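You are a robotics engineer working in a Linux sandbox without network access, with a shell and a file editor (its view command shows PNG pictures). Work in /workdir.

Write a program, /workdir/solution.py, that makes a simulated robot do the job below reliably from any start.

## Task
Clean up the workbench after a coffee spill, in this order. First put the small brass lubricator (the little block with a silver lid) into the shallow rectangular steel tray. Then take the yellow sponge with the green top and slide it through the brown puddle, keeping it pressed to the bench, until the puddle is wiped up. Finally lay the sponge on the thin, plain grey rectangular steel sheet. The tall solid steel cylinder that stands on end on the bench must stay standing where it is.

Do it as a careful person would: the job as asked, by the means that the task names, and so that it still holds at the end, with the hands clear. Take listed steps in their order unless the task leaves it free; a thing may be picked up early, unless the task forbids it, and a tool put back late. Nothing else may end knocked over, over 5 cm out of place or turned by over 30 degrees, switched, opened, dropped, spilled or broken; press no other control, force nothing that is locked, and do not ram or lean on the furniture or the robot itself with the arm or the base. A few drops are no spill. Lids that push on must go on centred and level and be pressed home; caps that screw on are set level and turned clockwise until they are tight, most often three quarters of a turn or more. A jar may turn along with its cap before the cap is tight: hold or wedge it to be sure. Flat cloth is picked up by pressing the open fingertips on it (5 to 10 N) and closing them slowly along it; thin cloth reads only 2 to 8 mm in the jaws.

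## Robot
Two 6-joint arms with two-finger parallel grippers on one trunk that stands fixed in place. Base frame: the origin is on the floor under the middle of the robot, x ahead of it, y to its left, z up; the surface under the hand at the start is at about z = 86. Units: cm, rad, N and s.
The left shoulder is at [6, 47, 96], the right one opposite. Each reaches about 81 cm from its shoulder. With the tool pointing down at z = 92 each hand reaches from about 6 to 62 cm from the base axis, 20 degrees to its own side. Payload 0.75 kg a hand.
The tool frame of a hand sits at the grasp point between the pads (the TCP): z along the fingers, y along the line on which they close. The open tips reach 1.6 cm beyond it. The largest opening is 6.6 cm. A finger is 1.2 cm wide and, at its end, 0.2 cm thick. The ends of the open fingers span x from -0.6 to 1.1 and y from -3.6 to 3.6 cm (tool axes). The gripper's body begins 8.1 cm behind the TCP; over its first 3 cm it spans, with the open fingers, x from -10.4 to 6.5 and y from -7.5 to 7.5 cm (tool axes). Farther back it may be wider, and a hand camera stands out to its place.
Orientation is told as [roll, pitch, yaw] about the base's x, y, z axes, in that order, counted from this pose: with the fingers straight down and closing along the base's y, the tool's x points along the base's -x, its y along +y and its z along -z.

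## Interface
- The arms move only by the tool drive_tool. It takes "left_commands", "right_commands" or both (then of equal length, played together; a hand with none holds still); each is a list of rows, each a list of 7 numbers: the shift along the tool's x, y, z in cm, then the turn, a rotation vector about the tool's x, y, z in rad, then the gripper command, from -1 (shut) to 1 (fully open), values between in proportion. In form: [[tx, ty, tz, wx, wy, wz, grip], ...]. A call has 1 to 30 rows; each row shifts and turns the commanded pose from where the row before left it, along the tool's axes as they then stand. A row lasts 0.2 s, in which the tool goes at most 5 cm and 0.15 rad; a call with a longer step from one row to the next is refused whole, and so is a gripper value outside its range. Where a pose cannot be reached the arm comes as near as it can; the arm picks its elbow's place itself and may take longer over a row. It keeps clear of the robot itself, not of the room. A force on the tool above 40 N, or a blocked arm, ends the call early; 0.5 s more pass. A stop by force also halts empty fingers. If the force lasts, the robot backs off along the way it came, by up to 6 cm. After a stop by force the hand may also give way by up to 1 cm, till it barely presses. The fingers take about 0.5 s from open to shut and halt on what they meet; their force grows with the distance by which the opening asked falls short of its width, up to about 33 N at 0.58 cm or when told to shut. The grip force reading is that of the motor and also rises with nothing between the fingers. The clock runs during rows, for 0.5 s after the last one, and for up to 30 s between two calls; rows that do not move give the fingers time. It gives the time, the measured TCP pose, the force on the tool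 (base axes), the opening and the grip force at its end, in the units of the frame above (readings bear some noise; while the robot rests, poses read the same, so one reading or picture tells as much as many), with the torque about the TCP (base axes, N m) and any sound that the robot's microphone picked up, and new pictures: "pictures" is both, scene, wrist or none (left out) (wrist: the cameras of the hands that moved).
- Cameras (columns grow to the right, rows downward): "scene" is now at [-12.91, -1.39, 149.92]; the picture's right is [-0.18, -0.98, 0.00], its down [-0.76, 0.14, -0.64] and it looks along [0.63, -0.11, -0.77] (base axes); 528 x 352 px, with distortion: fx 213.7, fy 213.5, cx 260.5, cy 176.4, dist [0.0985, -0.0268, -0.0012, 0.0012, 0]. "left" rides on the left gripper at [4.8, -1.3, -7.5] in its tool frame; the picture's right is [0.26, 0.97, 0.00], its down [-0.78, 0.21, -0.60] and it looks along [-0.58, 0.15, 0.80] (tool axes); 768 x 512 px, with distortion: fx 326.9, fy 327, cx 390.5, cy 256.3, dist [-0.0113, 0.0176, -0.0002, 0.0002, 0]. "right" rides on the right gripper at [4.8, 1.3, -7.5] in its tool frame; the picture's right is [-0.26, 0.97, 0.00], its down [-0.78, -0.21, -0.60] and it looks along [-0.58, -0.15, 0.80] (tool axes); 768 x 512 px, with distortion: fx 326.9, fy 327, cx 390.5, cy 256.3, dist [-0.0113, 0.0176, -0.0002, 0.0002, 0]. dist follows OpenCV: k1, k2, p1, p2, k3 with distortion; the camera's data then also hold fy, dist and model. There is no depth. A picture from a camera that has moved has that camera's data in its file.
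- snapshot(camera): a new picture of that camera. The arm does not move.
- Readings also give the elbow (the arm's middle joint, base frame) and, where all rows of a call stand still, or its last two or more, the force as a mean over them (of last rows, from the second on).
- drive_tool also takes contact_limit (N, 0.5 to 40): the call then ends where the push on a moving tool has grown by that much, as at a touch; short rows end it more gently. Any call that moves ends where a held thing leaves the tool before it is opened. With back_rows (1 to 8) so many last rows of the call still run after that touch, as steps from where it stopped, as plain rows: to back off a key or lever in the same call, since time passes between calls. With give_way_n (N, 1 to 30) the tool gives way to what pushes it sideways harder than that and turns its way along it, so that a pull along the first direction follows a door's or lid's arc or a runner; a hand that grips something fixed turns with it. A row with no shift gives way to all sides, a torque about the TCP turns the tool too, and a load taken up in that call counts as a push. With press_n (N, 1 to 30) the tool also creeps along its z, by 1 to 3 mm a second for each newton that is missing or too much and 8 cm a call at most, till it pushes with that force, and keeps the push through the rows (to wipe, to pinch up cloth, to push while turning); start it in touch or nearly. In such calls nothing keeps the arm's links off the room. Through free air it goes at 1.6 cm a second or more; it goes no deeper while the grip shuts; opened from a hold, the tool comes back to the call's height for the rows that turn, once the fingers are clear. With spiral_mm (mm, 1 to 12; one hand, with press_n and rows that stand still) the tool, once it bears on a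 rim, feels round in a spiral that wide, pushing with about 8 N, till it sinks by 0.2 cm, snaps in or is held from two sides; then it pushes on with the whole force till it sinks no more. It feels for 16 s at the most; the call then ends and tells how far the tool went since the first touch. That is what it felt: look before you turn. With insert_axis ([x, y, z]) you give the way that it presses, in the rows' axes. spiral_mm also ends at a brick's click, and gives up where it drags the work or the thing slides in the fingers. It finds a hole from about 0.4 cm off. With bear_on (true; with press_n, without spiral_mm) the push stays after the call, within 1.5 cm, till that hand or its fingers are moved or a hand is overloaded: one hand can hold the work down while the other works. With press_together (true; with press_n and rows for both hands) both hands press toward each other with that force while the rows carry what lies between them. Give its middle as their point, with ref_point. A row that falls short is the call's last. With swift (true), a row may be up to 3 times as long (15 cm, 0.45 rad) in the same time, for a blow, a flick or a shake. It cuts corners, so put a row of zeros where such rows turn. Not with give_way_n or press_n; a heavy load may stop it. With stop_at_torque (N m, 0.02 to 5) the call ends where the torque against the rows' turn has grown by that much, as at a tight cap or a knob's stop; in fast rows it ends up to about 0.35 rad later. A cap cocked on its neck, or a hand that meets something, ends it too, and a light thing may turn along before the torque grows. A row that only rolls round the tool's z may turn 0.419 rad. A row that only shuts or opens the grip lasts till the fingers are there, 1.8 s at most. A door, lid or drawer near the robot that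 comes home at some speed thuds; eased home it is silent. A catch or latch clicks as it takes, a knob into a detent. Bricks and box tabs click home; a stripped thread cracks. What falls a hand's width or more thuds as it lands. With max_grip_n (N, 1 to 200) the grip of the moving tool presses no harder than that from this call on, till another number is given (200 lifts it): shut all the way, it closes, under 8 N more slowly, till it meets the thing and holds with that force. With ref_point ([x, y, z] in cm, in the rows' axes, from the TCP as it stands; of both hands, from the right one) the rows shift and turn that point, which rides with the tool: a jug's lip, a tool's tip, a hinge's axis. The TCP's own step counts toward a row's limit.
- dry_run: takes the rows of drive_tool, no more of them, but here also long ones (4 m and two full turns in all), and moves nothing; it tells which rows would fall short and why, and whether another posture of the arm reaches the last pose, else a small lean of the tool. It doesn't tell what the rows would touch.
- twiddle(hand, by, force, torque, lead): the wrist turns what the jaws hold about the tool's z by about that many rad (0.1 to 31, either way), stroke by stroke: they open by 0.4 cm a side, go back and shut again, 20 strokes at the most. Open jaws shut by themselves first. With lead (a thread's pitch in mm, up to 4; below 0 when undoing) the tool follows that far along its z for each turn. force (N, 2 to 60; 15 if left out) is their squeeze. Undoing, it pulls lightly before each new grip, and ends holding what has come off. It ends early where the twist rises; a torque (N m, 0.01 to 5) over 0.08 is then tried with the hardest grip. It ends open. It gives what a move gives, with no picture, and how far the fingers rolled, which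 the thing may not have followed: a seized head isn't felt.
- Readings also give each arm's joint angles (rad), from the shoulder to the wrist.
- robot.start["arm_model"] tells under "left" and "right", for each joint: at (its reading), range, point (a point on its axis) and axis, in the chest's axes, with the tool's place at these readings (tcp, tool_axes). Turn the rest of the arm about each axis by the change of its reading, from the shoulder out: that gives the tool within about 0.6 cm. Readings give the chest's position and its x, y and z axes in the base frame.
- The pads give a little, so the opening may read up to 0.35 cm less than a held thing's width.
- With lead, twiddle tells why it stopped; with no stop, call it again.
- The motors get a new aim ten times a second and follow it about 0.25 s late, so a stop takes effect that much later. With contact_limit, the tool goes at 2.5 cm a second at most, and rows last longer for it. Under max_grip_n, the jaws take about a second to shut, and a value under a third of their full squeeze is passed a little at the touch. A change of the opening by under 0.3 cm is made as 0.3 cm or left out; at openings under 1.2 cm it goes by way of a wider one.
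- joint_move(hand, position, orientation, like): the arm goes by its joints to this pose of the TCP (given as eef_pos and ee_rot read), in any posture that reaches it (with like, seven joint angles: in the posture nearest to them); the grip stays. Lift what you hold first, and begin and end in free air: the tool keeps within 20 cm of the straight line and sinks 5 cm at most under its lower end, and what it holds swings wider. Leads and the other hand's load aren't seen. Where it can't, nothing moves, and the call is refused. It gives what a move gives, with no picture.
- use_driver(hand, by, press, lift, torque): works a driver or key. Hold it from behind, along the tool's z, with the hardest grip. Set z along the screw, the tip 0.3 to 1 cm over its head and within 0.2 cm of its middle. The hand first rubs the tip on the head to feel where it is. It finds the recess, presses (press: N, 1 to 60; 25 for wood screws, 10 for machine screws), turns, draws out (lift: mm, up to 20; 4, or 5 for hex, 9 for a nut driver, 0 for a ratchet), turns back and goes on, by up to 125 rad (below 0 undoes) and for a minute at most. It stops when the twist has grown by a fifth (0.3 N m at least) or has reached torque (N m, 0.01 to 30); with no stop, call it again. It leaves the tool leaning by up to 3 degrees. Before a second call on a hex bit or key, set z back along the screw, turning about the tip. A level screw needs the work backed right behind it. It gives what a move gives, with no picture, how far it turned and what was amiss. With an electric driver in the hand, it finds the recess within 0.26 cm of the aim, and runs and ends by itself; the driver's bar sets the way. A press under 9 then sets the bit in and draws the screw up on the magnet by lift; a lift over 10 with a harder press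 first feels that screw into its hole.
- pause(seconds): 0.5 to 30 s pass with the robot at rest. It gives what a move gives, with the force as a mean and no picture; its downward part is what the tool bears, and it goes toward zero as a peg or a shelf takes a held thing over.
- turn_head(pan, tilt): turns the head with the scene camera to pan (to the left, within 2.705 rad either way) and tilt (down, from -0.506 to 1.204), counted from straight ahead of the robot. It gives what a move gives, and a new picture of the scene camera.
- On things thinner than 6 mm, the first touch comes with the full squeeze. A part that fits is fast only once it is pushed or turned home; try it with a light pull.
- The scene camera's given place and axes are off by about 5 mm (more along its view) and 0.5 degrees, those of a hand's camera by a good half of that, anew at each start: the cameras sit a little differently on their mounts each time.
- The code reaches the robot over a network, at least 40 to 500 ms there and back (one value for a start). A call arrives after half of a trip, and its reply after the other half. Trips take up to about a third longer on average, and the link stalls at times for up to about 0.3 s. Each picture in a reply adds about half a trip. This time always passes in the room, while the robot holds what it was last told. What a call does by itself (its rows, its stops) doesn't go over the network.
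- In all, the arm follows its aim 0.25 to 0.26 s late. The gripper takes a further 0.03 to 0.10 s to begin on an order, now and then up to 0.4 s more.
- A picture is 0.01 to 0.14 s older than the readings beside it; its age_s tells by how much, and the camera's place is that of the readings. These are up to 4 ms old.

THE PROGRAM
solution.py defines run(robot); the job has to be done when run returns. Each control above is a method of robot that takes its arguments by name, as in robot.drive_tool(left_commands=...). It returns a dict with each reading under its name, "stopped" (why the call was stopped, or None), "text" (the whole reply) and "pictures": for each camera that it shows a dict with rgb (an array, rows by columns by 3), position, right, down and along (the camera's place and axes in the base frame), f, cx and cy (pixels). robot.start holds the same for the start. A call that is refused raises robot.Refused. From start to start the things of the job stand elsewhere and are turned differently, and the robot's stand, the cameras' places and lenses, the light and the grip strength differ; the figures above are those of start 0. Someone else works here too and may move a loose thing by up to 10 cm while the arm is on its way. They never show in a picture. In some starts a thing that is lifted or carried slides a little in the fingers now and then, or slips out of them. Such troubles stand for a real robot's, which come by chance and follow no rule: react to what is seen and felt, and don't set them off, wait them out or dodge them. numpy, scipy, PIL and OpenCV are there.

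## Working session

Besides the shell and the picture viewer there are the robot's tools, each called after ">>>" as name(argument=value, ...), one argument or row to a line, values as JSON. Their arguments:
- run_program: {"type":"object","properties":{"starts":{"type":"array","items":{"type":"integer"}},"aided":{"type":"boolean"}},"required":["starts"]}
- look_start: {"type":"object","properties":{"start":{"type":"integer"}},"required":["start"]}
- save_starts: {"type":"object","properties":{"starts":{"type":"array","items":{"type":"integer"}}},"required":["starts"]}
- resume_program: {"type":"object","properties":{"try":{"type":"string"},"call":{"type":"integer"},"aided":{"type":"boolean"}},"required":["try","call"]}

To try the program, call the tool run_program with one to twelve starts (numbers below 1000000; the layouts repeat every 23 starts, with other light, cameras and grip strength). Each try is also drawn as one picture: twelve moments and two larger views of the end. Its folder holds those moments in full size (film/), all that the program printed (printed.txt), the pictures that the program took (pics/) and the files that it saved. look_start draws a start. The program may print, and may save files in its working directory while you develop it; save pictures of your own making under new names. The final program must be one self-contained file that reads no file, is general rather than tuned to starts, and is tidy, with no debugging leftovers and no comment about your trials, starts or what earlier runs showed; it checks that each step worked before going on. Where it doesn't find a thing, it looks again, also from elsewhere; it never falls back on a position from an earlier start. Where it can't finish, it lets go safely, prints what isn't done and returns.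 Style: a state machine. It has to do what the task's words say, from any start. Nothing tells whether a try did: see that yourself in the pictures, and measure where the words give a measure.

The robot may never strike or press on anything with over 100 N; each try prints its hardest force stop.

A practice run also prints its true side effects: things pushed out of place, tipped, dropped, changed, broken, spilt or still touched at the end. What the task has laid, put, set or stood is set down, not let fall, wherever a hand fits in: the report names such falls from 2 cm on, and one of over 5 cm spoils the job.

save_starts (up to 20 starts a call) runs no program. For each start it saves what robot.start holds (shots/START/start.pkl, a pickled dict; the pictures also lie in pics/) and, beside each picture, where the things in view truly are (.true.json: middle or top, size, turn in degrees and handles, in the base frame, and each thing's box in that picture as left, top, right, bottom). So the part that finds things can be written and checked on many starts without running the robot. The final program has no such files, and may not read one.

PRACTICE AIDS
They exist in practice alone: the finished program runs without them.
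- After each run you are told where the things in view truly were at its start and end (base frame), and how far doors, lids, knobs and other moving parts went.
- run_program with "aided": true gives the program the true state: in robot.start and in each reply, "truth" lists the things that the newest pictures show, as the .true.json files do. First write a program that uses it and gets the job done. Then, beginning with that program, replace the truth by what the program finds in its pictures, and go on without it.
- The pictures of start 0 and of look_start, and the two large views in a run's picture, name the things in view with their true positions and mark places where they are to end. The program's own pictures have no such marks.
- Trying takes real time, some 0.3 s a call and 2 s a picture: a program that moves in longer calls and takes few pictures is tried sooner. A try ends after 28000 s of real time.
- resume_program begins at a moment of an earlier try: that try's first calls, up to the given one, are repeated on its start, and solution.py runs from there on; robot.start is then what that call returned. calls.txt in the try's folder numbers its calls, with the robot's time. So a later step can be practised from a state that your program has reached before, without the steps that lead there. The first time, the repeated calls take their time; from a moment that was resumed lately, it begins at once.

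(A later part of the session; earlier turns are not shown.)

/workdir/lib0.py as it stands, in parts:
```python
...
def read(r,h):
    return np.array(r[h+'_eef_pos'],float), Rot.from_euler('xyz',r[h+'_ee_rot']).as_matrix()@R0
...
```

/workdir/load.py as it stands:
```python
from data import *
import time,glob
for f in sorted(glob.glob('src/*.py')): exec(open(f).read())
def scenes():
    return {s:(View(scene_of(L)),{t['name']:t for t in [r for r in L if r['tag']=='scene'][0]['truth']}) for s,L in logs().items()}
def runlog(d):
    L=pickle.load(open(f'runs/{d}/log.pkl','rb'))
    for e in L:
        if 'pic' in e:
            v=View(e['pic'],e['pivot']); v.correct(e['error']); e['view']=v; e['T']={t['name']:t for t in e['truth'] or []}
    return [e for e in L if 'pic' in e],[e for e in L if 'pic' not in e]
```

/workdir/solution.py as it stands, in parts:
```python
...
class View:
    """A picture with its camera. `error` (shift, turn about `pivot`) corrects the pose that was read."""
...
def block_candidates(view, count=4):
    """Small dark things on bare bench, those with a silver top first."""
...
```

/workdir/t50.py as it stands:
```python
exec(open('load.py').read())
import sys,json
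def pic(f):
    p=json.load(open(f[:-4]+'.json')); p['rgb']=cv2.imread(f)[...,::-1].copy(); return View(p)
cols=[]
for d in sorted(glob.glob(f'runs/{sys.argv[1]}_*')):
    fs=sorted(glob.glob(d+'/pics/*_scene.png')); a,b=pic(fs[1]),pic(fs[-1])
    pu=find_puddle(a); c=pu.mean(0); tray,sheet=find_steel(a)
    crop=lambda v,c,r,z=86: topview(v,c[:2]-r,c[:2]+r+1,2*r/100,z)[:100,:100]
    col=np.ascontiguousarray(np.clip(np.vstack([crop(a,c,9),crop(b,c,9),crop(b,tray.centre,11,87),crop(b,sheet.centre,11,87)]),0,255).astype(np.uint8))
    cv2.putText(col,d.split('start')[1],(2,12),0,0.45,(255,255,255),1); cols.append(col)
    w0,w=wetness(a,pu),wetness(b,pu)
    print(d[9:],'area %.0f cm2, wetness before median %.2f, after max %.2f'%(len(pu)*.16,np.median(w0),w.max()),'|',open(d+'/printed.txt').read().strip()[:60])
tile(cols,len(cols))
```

View /workdir/v/m2.png

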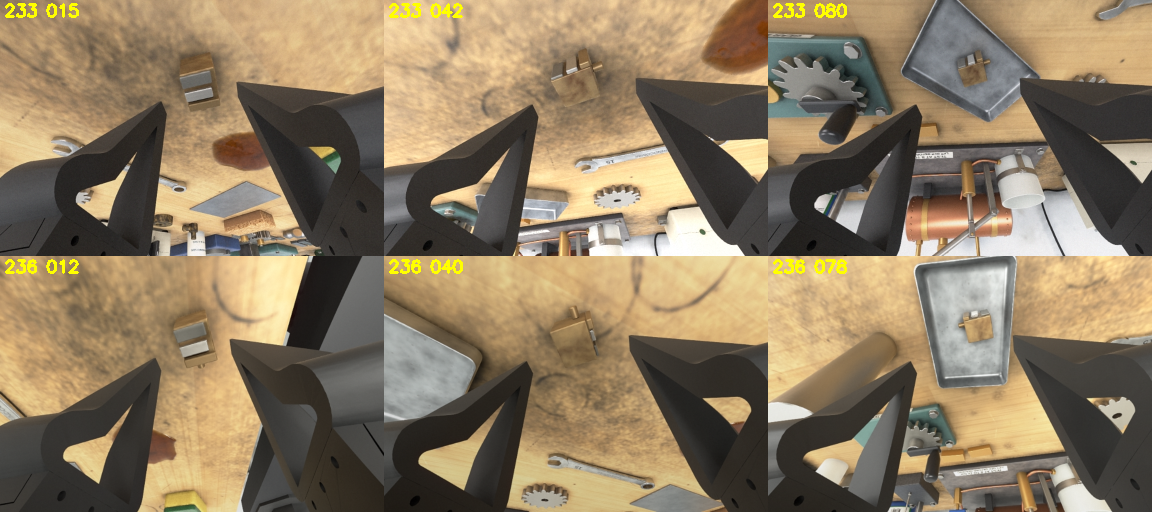

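View /workdir/v/m3.png

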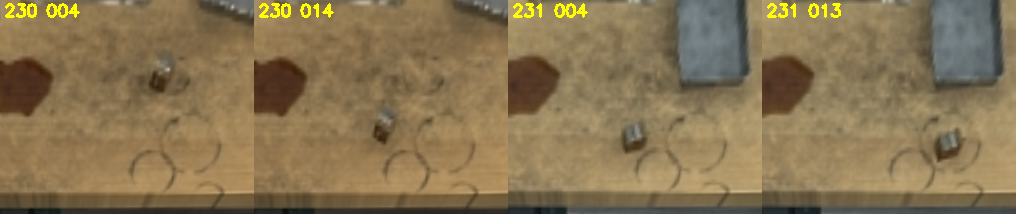

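>>> run_program(
  starts=[242,243,244,245,246,247,248,249,250,251,252],
)

```text
start 242: the program ran to its end; ended at 249 s after 157 calls; force stops 0; side effects: none; picture: runs/040_start242/film.png
truly, at the start (base frame, cm): brass lubricator middle [31.5, -2.4, 87.5], turned 71.0 degrees; steel parts tray middle [58.9, -30.0, 87.1], turned -116.0 degrees; sponge middle [28.3, 30.8, 87.6]; steel tender panel middle [53.5, 13.8, 86.1], turned 3.0 degrees; steel billet middle [35.9, -47.9, 93.0], turned -72.0 degrees; 15 mm spanner middle [52.0, -4.5, 86.4], turned -88.0 degrees; sanding block middle [55.5, 29.5, 87.5], turned -2.0 degrees; oily eccentric middle [68.0, 12.0, 86.8], turned -40.0 degrees
truly, at the end (base frame, cm): brass lubricator middle [59.2, -29.4, 87.9], turned 108.0 degrees; steel parts tray middle [58.9, -30.0, 87.1], turned -117.0 degrees; sponge middle [53.3, 14.0, 87.9]; steel tender panel middle [53.5, 13.8, 86.1], turned 3.0 degrees; steel billet middle [35.9, -47.9, 93.0], turned -72.0 degrees; hammer middle [51.5, 66.0, 87.6], turned -88.0 degrees; mesh rig crank middle [61.0, -44.1, 90.0], turned to 0.0 degrees (shut 0.0, open 360.0); sanding block middle [55.5, 29.5, 87.5], turned -2.0 degrees; bronze bush middle [63.0, 47.0, 88.2], slid to 0.0 (shut 0.0, open 1.3); gear with a started bush middle [63.0, 47.0, 87.0], turned -90.0 degrees; bronze bush middle [63.0, 38.0, 88.2], slid to 0.0 (shut 0.0, open 1.3); gear with a started bush middle [63.0, 38.0, 87.0], turned -90.0 degrees; spoke's cross strip middle [63.0, 59.0, 86.4], turned to 0.0 degrees (shut 0.0, open 360.0); spoke with an unset rivet middle [63.0, 59.0, 86.5], turned -85.0 degrees
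truly, parts that move: bronze bush slides from 0 (shut) to 13 (open) mm: 0 at the start, 0 to 0 on the way, 0 at the end; spoke's cross strip turns from 0 (shut) to 360 (open) degrees: 0 at the start, 0 to 0 on the way, 0 at the end; mesh rig crank turns from 0 (shut) to 360 (open) degrees: 0 at the start, 0 to 0 on the way, 0 at the end; top tool chest drawer slides from 0 (shut) to 375 (open) mm: 0 at the start, 0 to 0 on the way, 0 at the end; second tool chest drawer slides from 0 (shut) to 375 (open) mm: 0 at the start, 0 to 0 on the way, 0 at the end; pump ram slides from 0 (shut) to 32 (open) mm: 0 at the start, 0 to 0 on the way, 0 at the end; test pump lever turns from 0 (shut) to 40 (open) degrees: -0 at the start, -0 to -0 on the way, -0 at the end; let-off valve turns from 0 (shut) to 90 (open) degrees: 0 at the start, 0 to 0 on the way, 0 at the end

start 243: the program ran to its end; ended at 197 s after 147 calls; force stops 0; side effects: none; picture: runs/040_start243/film.png
truly, at the start (base frame, cm): brass lubricator middle [41.6, -4.1, 87.5], turned -158.0 degrees; steel parts tray middle [58.8, -23.7, 87.1], turned 16.0 degrees; sponge middle [30.1, 14.9, 87.6]; steel tender panel middle [55.0, 14.0, 86.1], turned -90.0 degrees; steel billet middle [34.3, -30.1, 93.0], turned -117.0 degrees; 15 mm spanner middle [52.0, -4.5, 86.4], turned -88.0 degrees; sanding block middle [55.5, 29.5, 87.5], turned -2.0 degrees; oily eccentric middle [68.0, 12.0, 86.8], turned -40.0 degrees
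truly, at the end (base frame, cm): brass lubricator middle [58.6, -22.9, 87.9], turned 115.0 degrees; steel parts tray middle [58.8, -23.7, 87.1], turned 16.0 degrees; sponge middle [54.8, 15.2, 87.9]; steel tender panel middle [55.0, 14.0, 86.1], turned -90.0 degrees; steel billet middle [34.3, -30.1, 93.0], turned -117.0 degrees; hammer middle [51.5, 66.0, 87.6], turned -88.0 degrees; mesh rig crank middle [61.0, -44.1, 90.0], turned to 0.0 degrees (shut 0.0, open 360.0); sanding block middle [55.5, 29.5, 87.5], turned -2.0 degrees; bronze bush middle [63.0, 47.0, 88.2], slid to 0.0 (shut 0.0, open 1.3); gear with a started bush middle [63.0, 47.0, 87.0], turned -90.0 degrees; bronze bush middle [63.0, 38.0, 88.2], slid to 0.0 (shut 0.0, open 1.3); gear with a started bush middle [63.0, 38.0, 87.0], turned -90.0 degrees; spoke's cross strip middle [63.0, 59.0, 86.4], turned to 0.0 degrees (shut 0.0, open 360.0); spoke with an unset rivet middle [63.0, 59.0, 86.5], turned -85.0 degrees
truly, parts that move: bronze bush slides from 0 (shut) to 13 (open) mm: 0 at the start, 0 to 0 on the way, 0 at the end; spoke's cross strip turns from 0 (shut) to 360 (open) degrees: 0 at the start, 0 to 0 on the way, 0 at the end; mesh rig crank turns from 0 (shut) to 360 (open) degrees: 0 at the start, 0 to 0 on the way, 0 at the end; top tool chest drawer slides from 0 (shut) to 375 (open) mm: 0 at the start, 0 to 0 on the way, 0 at the end; bath timer turns from 0 (shut) to 180 (open) degrees: 0 at the start, 0 to 0 on the way, 0 at the end; pump ram slides from 0 (shut) to 32 (open) mm: 0 at the start, 0 to 0 on the way, 0 at the end; test pump lever turns from 0 (shut) to 40 (open) degrees: -0 at the start, -0 to -0 on the way, -0 at the end; let-off valve turns from 0 (shut) to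 90 (open) degrees: 0 at the start, 0 to 0 on the way, 0 at the end
take_block: the lubricator is gone

start 244: the program ran to its end; ended at 179 s after 142 calls; force stops 0; side effects: none; picture: runs/040_start244/film.png
truly, at the start (base frame, cm): brass lubricator middle [35.9, -0.4, 87.5], turned -178.0 degrees; steel parts tray middle [66.7, -18.0, 87.1], turned -5.0 degrees; sponge middle [34.3, 36.8, 87.6]; steel tender panel middle [57.2, 20.3, 86.1], turned -1.0 degrees; steel billet middle [47.3, -33.6, 93.0], turned -162.0 degrees; 15 mm spanner middle [57.0, 0.5, 86.4], turned -88.0 degrees; sanding block middle [60.5, 34.5, 87.5], turned -2.0 degrees
truly, at the end (base frame, cm): brass lubricator middle [63.7, -18.9, 87.9], turned 115.0 degrees; steel parts tray middle [66.7, -18.0, 87.1], turned -5.0 degrees; sponge middle [57.6, 19.3, 87.9]; steel tender panel middle [57.2, 20.3, 86.1], turned -1.0 degrees; steel billet middle [47.3, -33.6, 93.0], turned -162.0 degrees; hammer middle [56.5, 71.0, 87.6], turned -88.0 degrees; sanding block middle [60.5, 34.5, 87.5], turned -2.0 degrees; mesh rig crank middle [66.0, -39.1, 90.0], turned to 0.0 degrees (shut 0.0, open 360.0); ink pad middle [46.0, -80.0, 86.8], turned -90.0 degrees
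truly, parts that move: bronze bush slides from 0 (shut) to 13 (open) mm: 0 at the start, 0 to 0 on the way, 0 at the end; mesh rig crank turns from 0 (shut) to 360 (open) degrees: 0 at the start, 0 to 0 on the way, 0 at the end; top tool chest drawer slides from 0 (shut) to 375 (open) mm: 0 at the start, 0 to 0 on the way, 0 at the end; second tool chest drawer slides from 0 (shut) to 375 (open) mm: 0 at the start, 0 to 0 on the way, 0 at the end; pump ram slides from 0 (shut) to 32 (open) mm: 0 at the start, 0 to 0 on the way, 0 at the end; bath timer turns from 0 (shut) to 180 (open) degrees: 0 at the start, 0 to 0 on the way, 0 at the end; test pump lever turns from 0 (shut) to 40 (open) degrees: -0 at the start, -0 to -0 on the way, -0 at the end; let-off valve turns from 0 (shut) to 90 (open) degrees: 0 at the start, 0 to 0 on the way, 0 at the end

start 245: the program ran to its end; ended at 188 s after 140 calls; force stops 0; side effects: none; picture: runs/040_start245/film.png
truly, at the start (base frame, cm): brass lubricator middle [32.4, -24.1, 87.5], turned -165.0 degrees; steel parts tray middle [64.6, -29.1, 87.1], turned 176.0 degrees; sponge middle [36.0, 22.2, 87.6]; steel tender panel middle [55.0, 9.0, 86.1], turned -90.0 degrees; steel billet middle [46.3, -40.0, 93.0], turned -2.0 degrees; 15 mm spanner middle [52.0, -9.5, 86.4], turned -88.0 degrees; new change gear middle [65.0, -15.0, 86.6], turned -90.0 degrees; sanding block middle [55.5, 24.5, 87.5], turned -2.0 degrees; mesh rig crank middle [61.0, -49.1, 90.0], turned to 0.0 degrees (shut 0.0, open 360.0); top tool chest drawer middle [41.6, -34.0, 66.5], slid to 0.0 (shut 0.0, open 37.5); oily eccentric middle [68.0, 7.0, 86.8], turned -40.0 degrees; thin slide block middle [71.0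, -40.0, 86.5], turned -86.0 degrees
truly, at the end (base frame, cm): brass lubricator middle [63.6, -28.2, 87.9], turned 107.0 degrees; steel parts tray middle [64.6, -29.1, 87.1], turned 176.0 degrees; sponge middle [54.4, 10.2, 87.9]; steel tender panel middle [55.0, 9.0, 86.1], turned -90.0 degrees; steel billet middle [46.3, -40.0, 93.0], turned -2.0 degrees; hammer middle [51.5, 61.0, 87.6], turned -88.0 degrees; mesh rig crank middle [61.0, -49.1, 90.0], turned to 0.0 degrees (shut 0.0, open 360.0); bronze bush middle [63.0, 42.0, 88.2], slid to 0.0 (shut 0.0, open 1.3); gear with a started bush middle [63.0, 42.0, 87.0], turned -90.0 degrees; sanding block middle [55.5, 24.5, 87.5], turned -2.0 degrees; spoke's cross strip middle [63.0, 54.0, 86.4], turned to 0.0 degrees (shut 0.0, open 360.0); spoke with an unset rivet middle [63.0, 54.0, 86.5], turned -85.0 degrees; bronze bush middle [63.0, 33.0, 88.2], slid to 0.0 (shut 0.0, open 1.3); gear with a started bush middle [63.0, 33.0, 87.0], turned -90.0 degrees; drilled steel strake middle [55.2, 70.8, 86.4], turned -88.0 degrees
truly, parts that move: mesh rig crank turns from 0 (shut) to 360 (open) degrees: 0 at the start, 0 to 0 on the way, 0 at the end; top tool chest drawer slides from 0 (shut) to 375 (open) mm: 0 at the start, 0 to 0 on the way, 0 at the end; spoke's cross strip turns from 0 (shut) to 360 (open) degrees: 0 at the start, 0 to 0 on the way, 0 at the end; bronze bush slides from 0 (shut) to 13 (open) mm: 0 at the start, 0 to 0 on the way, 0 at the end; second tool chest drawer slides from 0 (shut) to 375 (open) mm: 0 at the start, 0 to 0 on the way, 0 at the end; pump ram slides from 0 (shut) to 32 (open) mm: 0 at the start, 0 to 0 on the way, 0 at the end; bath timer turns from 0 (shut) to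 180 (open) degrees: 0 at the start, 0 to 0 on the way, 0 at the end; test pump lever turns from 0 (shut) to 40 (open) degrees: -0 at the start, -0 to -0 on the way, -0 at the end

start 246: the program ran to its end; ended at 165 s after 136 calls; force stops 0; side effects: none; picture: runs/040_start246/film.png
truly, at the start (base frame, cm): brass lubricator middle [43.7, -14.6, 87.5], turned -91.0 degrees; steel parts tray middle [65.8, -29.5, 87.1], turned 69.0 degrees; sponge middle [33.6, 18.9, 87.6]; steel tender panel middle [60.0, 14.0, 86.1], turned -90.0 degrees; steel billet middle [50.1, -51.2, 93.0], turned 155.0 degrees; 15 mm spanner middle [57.0, -4.5, 86.4], turned -88.0 degrees; sanding block middle [60.5, 29.5, 87.5], turned -2.0 degrees
truly, at the end (base frame, cm): brass lubricator middle [66.5, -28.7, 87.9], turned -85.0 degrees; steel parts tray middle [65.8, -29.5, 87.1], turned 69.0 degrees; sponge middle [59.8, 15.6, 87.9]; steel tender panel middle [60.0, 14.0, 86.1], turned -90.0 degrees; steel billet middle [50.1, -51.2, 93.0], turned 155.0 degrees; hammer middle [56.5, 66.0, 87.6], turned -88.0 degrees; mesh rig crank middle [66.0, -44.1, 90.0], turned to 0.0 degrees (shut 0.0, open 360.0); sanding block middle [60.5, 29.5, 87.5], turned -2.0 degrees; bronze bush middle [68.0, 47.0, 88.2], slid to 0.0 (shut 0.0, open 1.3); gear with a started bush middle [68.0, 47.0, 87.0], turned -90.0 degrees; bronze bush middle [68.0, 38.0, 88.2], slid to 0.0 (shut 0.0, open 1.3)
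truly, parts that move: mesh rig crank turns from 0 (shut) to 360 (open) degrees: 0 at the start, 0 to 0 on the way, 0 at the end; bronze bush slides from 0 (shut) to 13 (open) mm: 0 at the start, 0 to 0 on the way, 0 at the end; top tool chest drawer slides from 0 (shut) to 375 (open) mm: 0 at the start, 0 to 0 on the way, 0 at the end; second tool chest drawer slides from 0 (shut) to 375 (open) mm: 0 at the start, 0 to 0 on the way, 0 at the end; pump ram slides from 0 (shut) to 32 (open) mm: 0 at the start, 0 to 0 on the way, 0 at the end; test pump lever turns from 0 (shut) to 40 (open) degrees: -0 at the start, -0 to -0 on the way, -0 at the end; let-off valve turns from 0 (shut) to 90 (open) degrees: 0 at the start, 0 to 0 on the way, 0 at the end; gauge lifting knob slides from 0 (shut) to 24 (open) mm: -0 at the start, -0 to -0 on the way, -0 at the end

start 247: the program ran to its end; ended at 215 s after 146 calls; force stops 0; side effects: none; picture: runs/040_start247/film.png
truly, at the start (base frame, cm): brass lubricator middle [43.8, -3.6, 87.5], turned 56.0 degrees; steel parts tray middle [55.1, -24.6, 87.1], turned -77.0 degrees; sponge middle [35.2, 17.9, 87.6]; steel tender panel middle [60.1, 17.1, 86.1], turned 178.0 degrees; steel billet middle [41.0, -44.5, 93.0], turned -93.0 degrees; 15 mm spanner middle [57.0, -4.5, 86.4], turned -88.0 degrees; sanding block middle [60.5, 29.5, 87.5], turned -2.0 degrees
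truly, at the end (base frame, cm): brass lubricator middle [56.2, -24.3, 87.9], turned -64.0 degrees; steel parts tray middle [55.1, -24.6, 87.1], turned -77.0 degrees; sponge middle [59.2, 16.9, 87.9]; steel tender panel middle [60.1, 17.1, 86.1], turned 178.0 degrees; steel billet middle [41.0, -44.5, 93.0], turned -93.0 degrees; hammer middle [56.5, 66.0, 87.6], turned -88.0 degrees; mesh rig crank middle [66.0, -44.1, 90.0], turned to 0.0 degrees (shut 0.0, open 360.0); sanding block middle [60.5, 29.5, 87.5], turned -2.0 degrees; bronze bush middle [68.0, 47.0, 88.2], slid to 0.0 (shut 0.0, open 1.3); gear with a started bush middle [68.0, 47.0, 87.0], turned -90.0 degrees; bronze bush middle [68.0, 38.0, 88.2], slid to 0.0 (shut 0.0, open 1.3)
truly, parts that move: bronze bush slides from 0 (shut) to 13 (open) mm: 0 at the start, 0 to 0 on the way, 0 at the end; mesh rig crank turns from 0 (shut) to 360 (open) degrees: 0 at the start, 0 to 0 on the way, 0 at the end; top tool chest drawer slides from 0 (shut) to 375 (open) mm: 0 at the start, 0 to 0 on the way, 0 at the end; bath timer turns from 0 (shut) to 180 (open) degrees: 0 at the start, 0 to 0 on the way, 0 at the end; second tool chest drawer slides from 0 (shut) to 375 (open) mm: 0 at the start, 0 to 0 on the way, 0 at the end; pump ram slides from 0 (shut) to 32 (open) mm: 0 at the start, 0 to 0 on the way, 0 at the end; test pump lever turns from 0 (shut) to 40 (open) degrees: -0 at the start, -0 to -0 on the way, -0 at the end; let-off valve turns from 0 (shut) to 90 (open) degrees: 0 at the start, 0 to 0 on the way, 0 at the end

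start 248: the program ran to its end; ended at 171 s after 142 calls; force stops 0; side effects: none; picture: runs/040_start248/film.png
truly, at the start (base frame, cm): brass lubricator middle [37.8, -5.3, 87.5], turned -54.0 degrees; steel parts tray middle [46.1, -25.5, 87.1], turned 97.0 degrees; sponge middle [36.8, 29.8, 87.6]; steel tender panel middle [53.5, 14.2, 86.1], turned -4.0 degrees; steel billet middle [58.6, -34.7, 93.0], turned -18.0 degrees; 15 mm spanner middle [52.0, -4.5, 86.4], turned -88.0 degrees; sanding block middle [55.5, 29.5, 87.5], turned -2.0 degrees; new change gear middle [65.0, -10.0, 86.6], turned -90.0 degrees; oily eccentric middle [68.0, 12.0, 86.8], turned -40.0 degrees
truly, at the end (base frame, cm): brass lubricator middle [46.1, -24.9, 87.9], turned -50.0 degrees; steel parts tray middle [46.1, -25.5, 87.1], turned 97.0 degrees; sponge middle [53.0, 14.4, 87.9]; steel tender panel middle [53.5, 14.2, 86.1], turned -4.0 degrees; steel billet middle [58.6, -34.7, 93.0], turned -18.0 degrees; hammer middle [51.5, 66.0, 87.6], turned -88.0 degrees; mesh rig crank middle [61.0, -44.1, 90.0], turned to 0.0 degrees (shut 0.0, open 360.0); sanding block middle [55.5, 29.5, 87.5], turned -2.0 degrees; bronze bush middle [63.0, 47.0, 88.2], slid to 0.0 (shut 0.0, open 1.3); gear with a started bush middle [63.0, 47.0, 87.0], turned -90.0 degrees; bronze bush middle [63.0, 38.0, 88.2], slid to 0.0 (shut 0.0, open 1.3); gear with a started bush middle [63.0, 38.0, 87.0], turned -90.0 degrees; spoke's cross strip middle [63.0, 59.0, 86.4], turned to 0.0 degrees (shut 0.0, open 360.0); spoke with an unset rivet middle [63.0, 59.0, 86.5], turned -85.0 degrees
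truly, parts that move: bronze bush slides from 0 (shut) to 13 (open) mm: 0 at the start, 0 to 0 on the way, 0 at the end; spoke's cross strip turns from 0 (shut) to 360 (open) degrees: 0 at the start, 0 to 0 on the way, 0 at the end; mesh rig crank turns from 0 (shut) to 360 (open) degrees: 0 at the start, 0 to 0 on the way, 0 at the end; top tool chest drawer slides from 0 (shut) to 375 (open) mm: 0 at the start, 0 to 0 on the way, 0 at the end; second tool chest drawer slides from 0 (shut) to 375 (open) mm: 0 at the start, 0 to 0 on the way, 0 at the end; pump ram slides from 0 (shut) to 32 (open) mm: 0 at the start, 0 to 0 on the way, 0 at the end; test pump lever turns from 0 (shut) to 40 (open) degrees: -0 at the start, -0 to -0 on the way, -0 at the end; bath timer turns from 0 (shut) to 180 (open) degrees: 0 at the start, 0 to 0 on the way, 0 at the end

start 249: the program ran to its end; ended at 198 s after 143 calls; force stops 0; side effects: none; picture: runs/040_start249/film.png
truly, at the start (base frame, cm): brass lubricator middle [42.7, -22.2, 87.5], turned -145.0 degrees; steel parts tray middle [59.0, -32.3, 87.1], turned 118.0 degrees; sponge middle [27.7, 22.6, 87.6]; steel tender panel middle [53.6, 11.2, 86.1], turned 18.0 degrees; steel billet middle [32.9, -44.5, 93.0], turned -133.0 degrees; 15 mm spanner middle [52.0, -9.5, 86.4], turned -88.0 degrees; sanding block middle [55.5, 24.5, 87.5], turned -2.0 degrees; new change gear middle [65.0, -15.0, 86.6], turned -90.0 degrees; oily eccentric middle [68.0, 7.0, 86.8], turned -40.0 degrees
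truly, at the end (base frame, cm): brass lubricator middle [60.6, -32.3, 87.9], turned -75.0 degrees; steel parts tray middle [59.0, -32.3, 87.1], turned 118.0 degrees; sponge middle [53.7, 12.1, 87.9]; steel tender panel middle [53.6, 11.2, 86.1], turned 18.0 degrees; steel billet middle [32.9, -44.5, 93.0], turned -133.0 degrees; hammer middle [51.5, 61.0, 87.6], turned -88.0 degrees; mesh rig crank middle [61.0, -49.1, 90.0], turned to 0.0 degrees (shut 0.0, open 360.0); bronze bush middle [63.0, 42.0, 88.2], slid to 0.0 (shut 0.0, open 1.3); gear with a started bush middle [63.0, 42.0, 87.0], turned -90.0 degrees; sanding block middle [55.5, 24.5, 87.5], turned -2.0 degrees; spoke's cross strip middle [63.0, 54.0, 86.4], turned to 0.0 degrees (shut 0.0, open 360.0); spoke with an unset rivet middle [63.0, 54.0, 86.5], turned -85.0 degrees; bronze bush middle [63.0, 33.0, 88.2], slid to 0.0 (shut 0.0, open 1.3); drilled steel strake middle [55.2, 70.8, 86.4], turned -88.0 degrees; gear with a started bush middle [63.0, 33.0, 87.0], turned -90.0 degrees
truly, parts that move: spoke's cross strip turns from 0 (shut) to 360 (open) degrees: 0 at the start, 0 to 0 on the way, 0 at the end; bronze bush slides from 0 (shut) to 13 (open) mm: 0 at the start, 0 to 0 on the way, 0 at the end; mesh rig crank turns from 0 (shut) to 360 (open) degrees: 0 at the start, 0 to 0 on the way, 0 at the end; top tool chest drawer slides from 0 (shut) to 375 (open) mm: 0 at the start, 0 to 0 on the way, 0 at the end; pump ram slides from 0 (shut) to 32 (open) mm: 0 at the start, 0 to 0 on the way, 0 at the end; second tool chest drawer slides from 0 (shut) to 375 (open) mm: 0 at the start, 0 to 0 on the way, 0 at the end; test pump lever turns from 0 (shut) to 40 (open) degrees: -0 at the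 start, -0 to -0 on the way, -0 at the end; let-off valve turns from 0 (shut) to 90 (open) degrees: 0 at the start, 0 to 0 on the way, 0 at the end

start 250: the program ran to its end; ended at 182 s after 146 calls; force stops 0; side effects: none; picture: runs/040_start250/film.png
truly, at the start (base frame, cm): brass lubricator middle [34.8, -16.1, 87.5], turned 120.0 degrees; steel parts tray middle [45.1, -27.0, 87.1], turned -5.0 degrees; sponge middle [38.0, 19.9, 87.6]; steel tender panel middle [55.0, 14.0, 86.1], turned -90.0 degrees; steel billet middle [35.2, -42.2, 93.0], turned -118.0 degrees; 15 mm spanner middle [52.0, -4.5, 86.4], turned -88.0 degrees; sanding block middle [55.5, 29.5, 87.5], turned -2.0 degrees; new change gear middle [65.0, -10.0, 86.6], turned -90.0 degrees; top tool chest drawer middle [41.6, -29.0, 66.5], slid to 0.0 (shut 0.0, open 37.5); mesh rig crank middle [61.0, -44.1, 90.0], turned to 0.0 degrees (shut 0.0, open 360.0)
truly, at the end (base frame, cm): brass lubricator middle [44.3, -26.7, 87.9], turned 118.0 degrees; steel parts tray middle [45.1, -27.0, 87.1], turned -5.0 degrees; sponge middle [54.7, 14.6, 87.9]; steel tender panel middle [55.0, 14.0, 86.1], turned -90.0 degrees; steel billet middle [35.2, -42.2, 93.0], turned -118.0 degrees; hammer middle [51.5, 66.0, 87.6], turned -88.0 degrees; mesh rig crank middle [61.0, -44.1, 90.0], turned to 0.0 degrees (shut 0.0, open 360.0); sanding block middle [55.5, 29.5, 87.5], turned -2.0 degrees; bronze bush middle [63.0, 47.0, 88.2], slid to 0.0 (shut 0.0, open 1.3); gear with a started bush middle [63.0, 47.0, 87.0], turned -90.0 degrees; bronze bush middle [63.0, 38.0, 88.2], slid to 0.0 (shut 0.0, open 1.3); gear with a started bush middle [63.0, 38.0, 87.0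], turned -90.0 degrees; spoke's cross strip middle [63.0, 59.0, 86.4], turned to 0.0 degrees (shut 0.0, open 360.0); spoke with an unset rivet middle [63.0, 59.0, 86.5], turned -85.0 degrees
truly, parts that move: top tool chest drawer slides from 0 (shut) to 375 (open) mm: 0 at the start, 0 to 0 on the way, 0 at the end; mesh rig crank turns from 0 (shut) to 360 (open) degrees: 0 at the start, 0 to 0 on the way, 0 at the end; bronze bush slides from 0 (shut) to 13 (open) mm: 0 at the start, 0 to 0 on the way, 0 at the end; spoke's cross strip turns from 0 (shut) to 360 (open) degrees: 0 at the start, 0 to 0 on the way, 0 at the end; second tool chest drawer slides from 0 (shut) to 375 (open) mm: 0 at the start, 0 to 0 on the way, 0 at the end; pump ram slides from 0 (shut) to 32 (open) mm: 0 at the start, 0 to 0 on the way, 0 at the end; test pump lever turns from 0 (shut) to 40 (open) degrees: -0 at the start, -0 to -0 on the way, -0 at the end; bath timer turns from 0 (shut) to 180 (open) degrees: 0 at the start, 0 to 0 on the way, 0 at the end

start 251: the program ran to its end; ended at 220 s after 172 calls; force stops 0; side effects: none; picture: runs/040_start251/film.png
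truly, at the start (base frame, cm): brass lubricator middle [45.5, -12.7, 87.5], turned 149.0 degrees; steel parts tray middle [58.5, -25.5, 87.1], turned 166.0 degrees; sponge middle [40.9, 19.9, 87.6]; steel tender panel middle [55.0, 14.0, 86.1], turned -90.0 degrees; steel billet middle [50.6, -51.2, 93.0], turned 35.0 degrees; 15 mm spanner middle [52.0, -4.5, 86.4], turned -88.0 degrees; sanding block middle [55.5, 29.5, 87.5], turned -2.0 degrees; new change gear middle [65.0, -10.0, 86.6], turned -90.0 degrees; mesh rig crank middle [61.0, -44.1, 90.0], turned to 0.0 degrees (shut 0.0, open 360.0)
truly, at the end (base frame, cm): brass lubricator middle [58.5, -25.3, 87.9], turned 113.0 degrees; steel parts tray middle [58.5, -25.5, 87.1], turned 166.0 degrees; sponge middle [55.0, 14.6, 87.9]; steel tender panel middle [55.0, 14.0, 86.1], turned -90.0 degrees; steel billet middle [50.6, -51.2, 93.0], turned 35.0 degrees; hammer middle [51.5, 66.0, 87.6], turned -88.0 degrees; mesh rig crank middle [61.0, -44.1, 90.0], turned to 0.0 degrees (shut 0.0, open 360.0); sanding block middle [55.5, 29.5, 87.5], turned -2.0 degrees; bronze bush middle [63.0, 47.0, 88.2], slid to 0.0 (shut 0.0, open 1.3); gear with a started bush middle [63.0, 47.0, 87.0], turned -90.0 degrees; bronze bush middle [63.0, 38.0, 88.2], slid to 0.0 (shut 0.0, open 1.3); gear with a started bush middle [63.0, 38.0, 87.0], turned -90.0 degrees; spoke's cross strip middle [63.0, 59.0, 86.4], turned to 0.0 degrees (shut 0.0, open 360.0); spoke with an unset rivet middle [63.0, 59.0, 86.5], turned -85.0 degrees
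truly, parts that move: mesh rig crank turns from 0 (shut) to 360 (open) degrees: 0 at the start, 0 to 0 on the way, 0 at the end; bronze bush slides from 0 (shut) to 13 (open) mm: 0 at the start, 0 to 0 on the way, 0 at the end; spoke's cross strip turns from 0 (shut) to 360 (open) degrees: 0 at the start, 0 to 0 on the way, 0 at the end; top tool chest drawer slides from 0 (shut) to 375 (open) mm: 0 at the start, 0 to 0 on the way, 0 at the end; pump ram slides from 0 (shut) to 32 (open) mm: 0 at the start, 0 to 0 on the way, 0 at the end; bath timer turns from 0 (shut) to 180 (open) degrees: 0 at the start, 0 to 0 on the way, 0 at the end; test pump lever turns from 0 (shut) to 40 (open) degrees: -0 at the start, -0 to -0 on the way, -0 at the end; let-off valve turns from 0 (shut) to 90 (open) degrees: 0 at the start, 0 to 0 on the way, 0 at the end

start 252: the program ran to its end; ended at 163 s after 133 calls; force stops 0; side effects: none; picture: runs/040_start252/film.png
truly, at the start (base frame, cm): brass lubricator middle [37.2, -12.5, 87.5], turned -171.0 degrees; steel parts tray middle [49.7, -20.8, 87.1], turned 117.0 degrees; sponge middle [27.6, 22.3, 87.6]; steel tender panel middle [55.3, 17.4, 86.1], turned -179.0 degrees; steel billet middle [36.6, -32.4, 93.0], turned 36.0 degrees; 15 mm spanner middle [52.0, 0.5, 86.4], turned -88.0 degrees; mesh rig crank middle [61.0, -39.1, 90.0], turned to 0.0 degrees (shut 0.0, open 360.0); new change gear middle [65.0, -5.0, 86.6], turned -90.0 degrees; sanding block middle [55.5, 34.5, 87.5], turned -2.0 degrees
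truly, at the end (base frame, cm): brass lubricator middle [49.5, -21.7, 87.9], turned 120.0 degrees; steel parts tray middle [49.7, -20.8, 87.1], turned 117.0 degrees; sponge middle [54.8, 17.6, 87.9]; steel tender panel middle [55.3, 17.4, 86.1], turned -179.0 degrees; steel billet middle [36.6, -32.4, 93.0], turned 36.0 degrees; hammer middle [51.5, 71.0, 87.6], turned -88.0 degrees; sanding block middle [55.5, 34.5, 87.5], turned -2.0 degrees; mesh rig crank middle [61.0, -39.1, 90.0], turned to 0.0 degrees (shut 0.0, open 360.0); bronze bush middle [63.0, 52.0, 88.2], slid to 0.0 (shut 0.0, open 1.3); bronze bush middle [63.0, 43.0, 88.2], slid to 0.0 (shut 0.0, open 1.3); gear with a started bush middle [63.0, 52.0, 87.0], turned -90.0 degrees; gear with a started bush middle [63.0, 43.0, 87.0], turned -90.0 degrees; ink pad middle [41.0, -80.0, 86.8], turned -90.0 degrees; spoke's cross strip middle [63.0, 64.0, 86.4], turned to 0.0 degrees (shut 0.0, open 360.0); spoke with an unset rivet middle [63.0, 64.0, 86.5], turned -85.0 degrees
truly, parts that move: mesh rig crank turns from 0 (shut) to 360 (open) degrees: 0 at the start, 0 to 0 on the way, 0 at the end; bronze bush slides from 0 (shut) to 13 (open) mm: 0 at the start, 0 to 0 on the way, 0 at the end; spoke's cross strip turns from 0 (shut) to 360 (open) degrees: 0 at the start, 0 to 0 on the way, 0 at the end; top tool chest drawer slides from 0 (shut) to 375 (open) mm: 0 at the start, 0 to 0 on the way, 0 at the end; second tool chest drawer slides from 0 (shut) to 375 (open) mm: 0 at the start, 0 to 0 on the way, 0 at the end; pump ram slides from 0 (shut) to 32 (open) mm: 0 at the start, 0 to 0 on the way, 0 at the end; test pump lever turns from 0 (shut) to 40 (open) degrees: -0 at the start, -0 to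 -0 on the way, -0 at the end; bath timer turns from 0 (shut) to 180 (open) degrees: 0 at the start, 0 to 0 on the way, 0 at the end
```

```bash
cd /workdir && python t50.py 040 && md5sum solution.py runs/040_start252/solution.py runs/039_start230/solution.py && python - <<'EOF'
exec(open('load.py').read())
import json
def pic(f):
    p=json.load(open(f[:-4]+'.json')); p['rgb']=cv2.imread(f)[...,::-1].copy(); return View(p)
for f in sorted(glob.glob('runs/040_start243/pics/*_scene.png'))[1:3]: print(f[-13:],block_candidates(pic(f),1)[0].centre)
EOF
grep -nE "open\(|truth|pickle|trial|debug|aided" solution.py; grep -n "#" solution.py
```

```text
start242 area 61 cm2, wetness before median 1.12, after max -0.03 | 
start243 area 61 cm2, wetness before median 1.15, after max -0.03 | take_block: the lubricator is gone
start244 area 68 cm2, wetness before median 1.18, after max -0.04 | 
start245 area 59 cm2, wetness before median 1.18, after max 0.01 | 
start246 area 62 cm2, wetness before median 1.17, after max -0.04 | 
start247 area 62 cm2, wetness before median 1.08, after max -0.04 | 
start248 area 66 cm2, wetness before median 1.10, after max -0.03 | 
start249 area 64 cm2, wetness before median 1.12, after max -0.03 | 
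start250 area 59 cm2, wetness before median 1.14, after max -0.03 | 
start251 area 60 cm2, wetness before median 1.19, after max -0.02 | 
start252 area 63 cm2, wetness before median 1.15, after max -0.00 | 
ae60f17735a564dd5f622c8c8776a0b4  solution.py
ae60f17735a564dd5f622c8c8776a0b4  runs/040_start252/solution.py
ae60f17735a564dd5f622c8c8776a0b4  runs/039_start230/solution.py
004_scene.png [41.5 -3.5 87.5]
013_scene.png [44.5  3.5 87.5]
69:# ---------------------------------------------------------------- cameras
282:# ---------------------------------------------------------------- finding things
609:# ---------------------------------------------------------------- arms
610:# A pose is (x, y, z, heading, lean, side) of the point between the fingertips: the fingers point down and close
611:# across the heading, then swing forward by lean and to the left by side.
895:# ---------------------------------------------------------------- choosing poses
1016:# ---------------------------------------------------------------- the job
1067:    # ------------------------------------------------------------ helpers
1212:    # ------------------------------------------------------------ states
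```

View /workdir/v/m1.png

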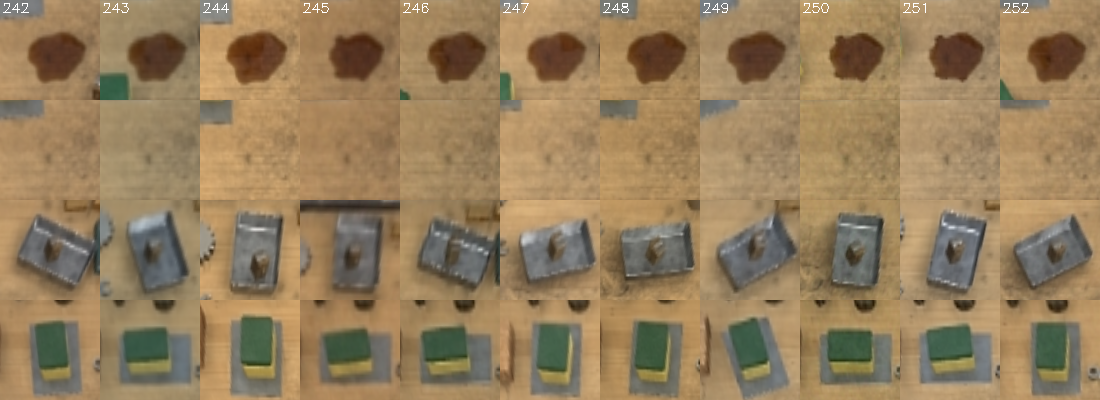

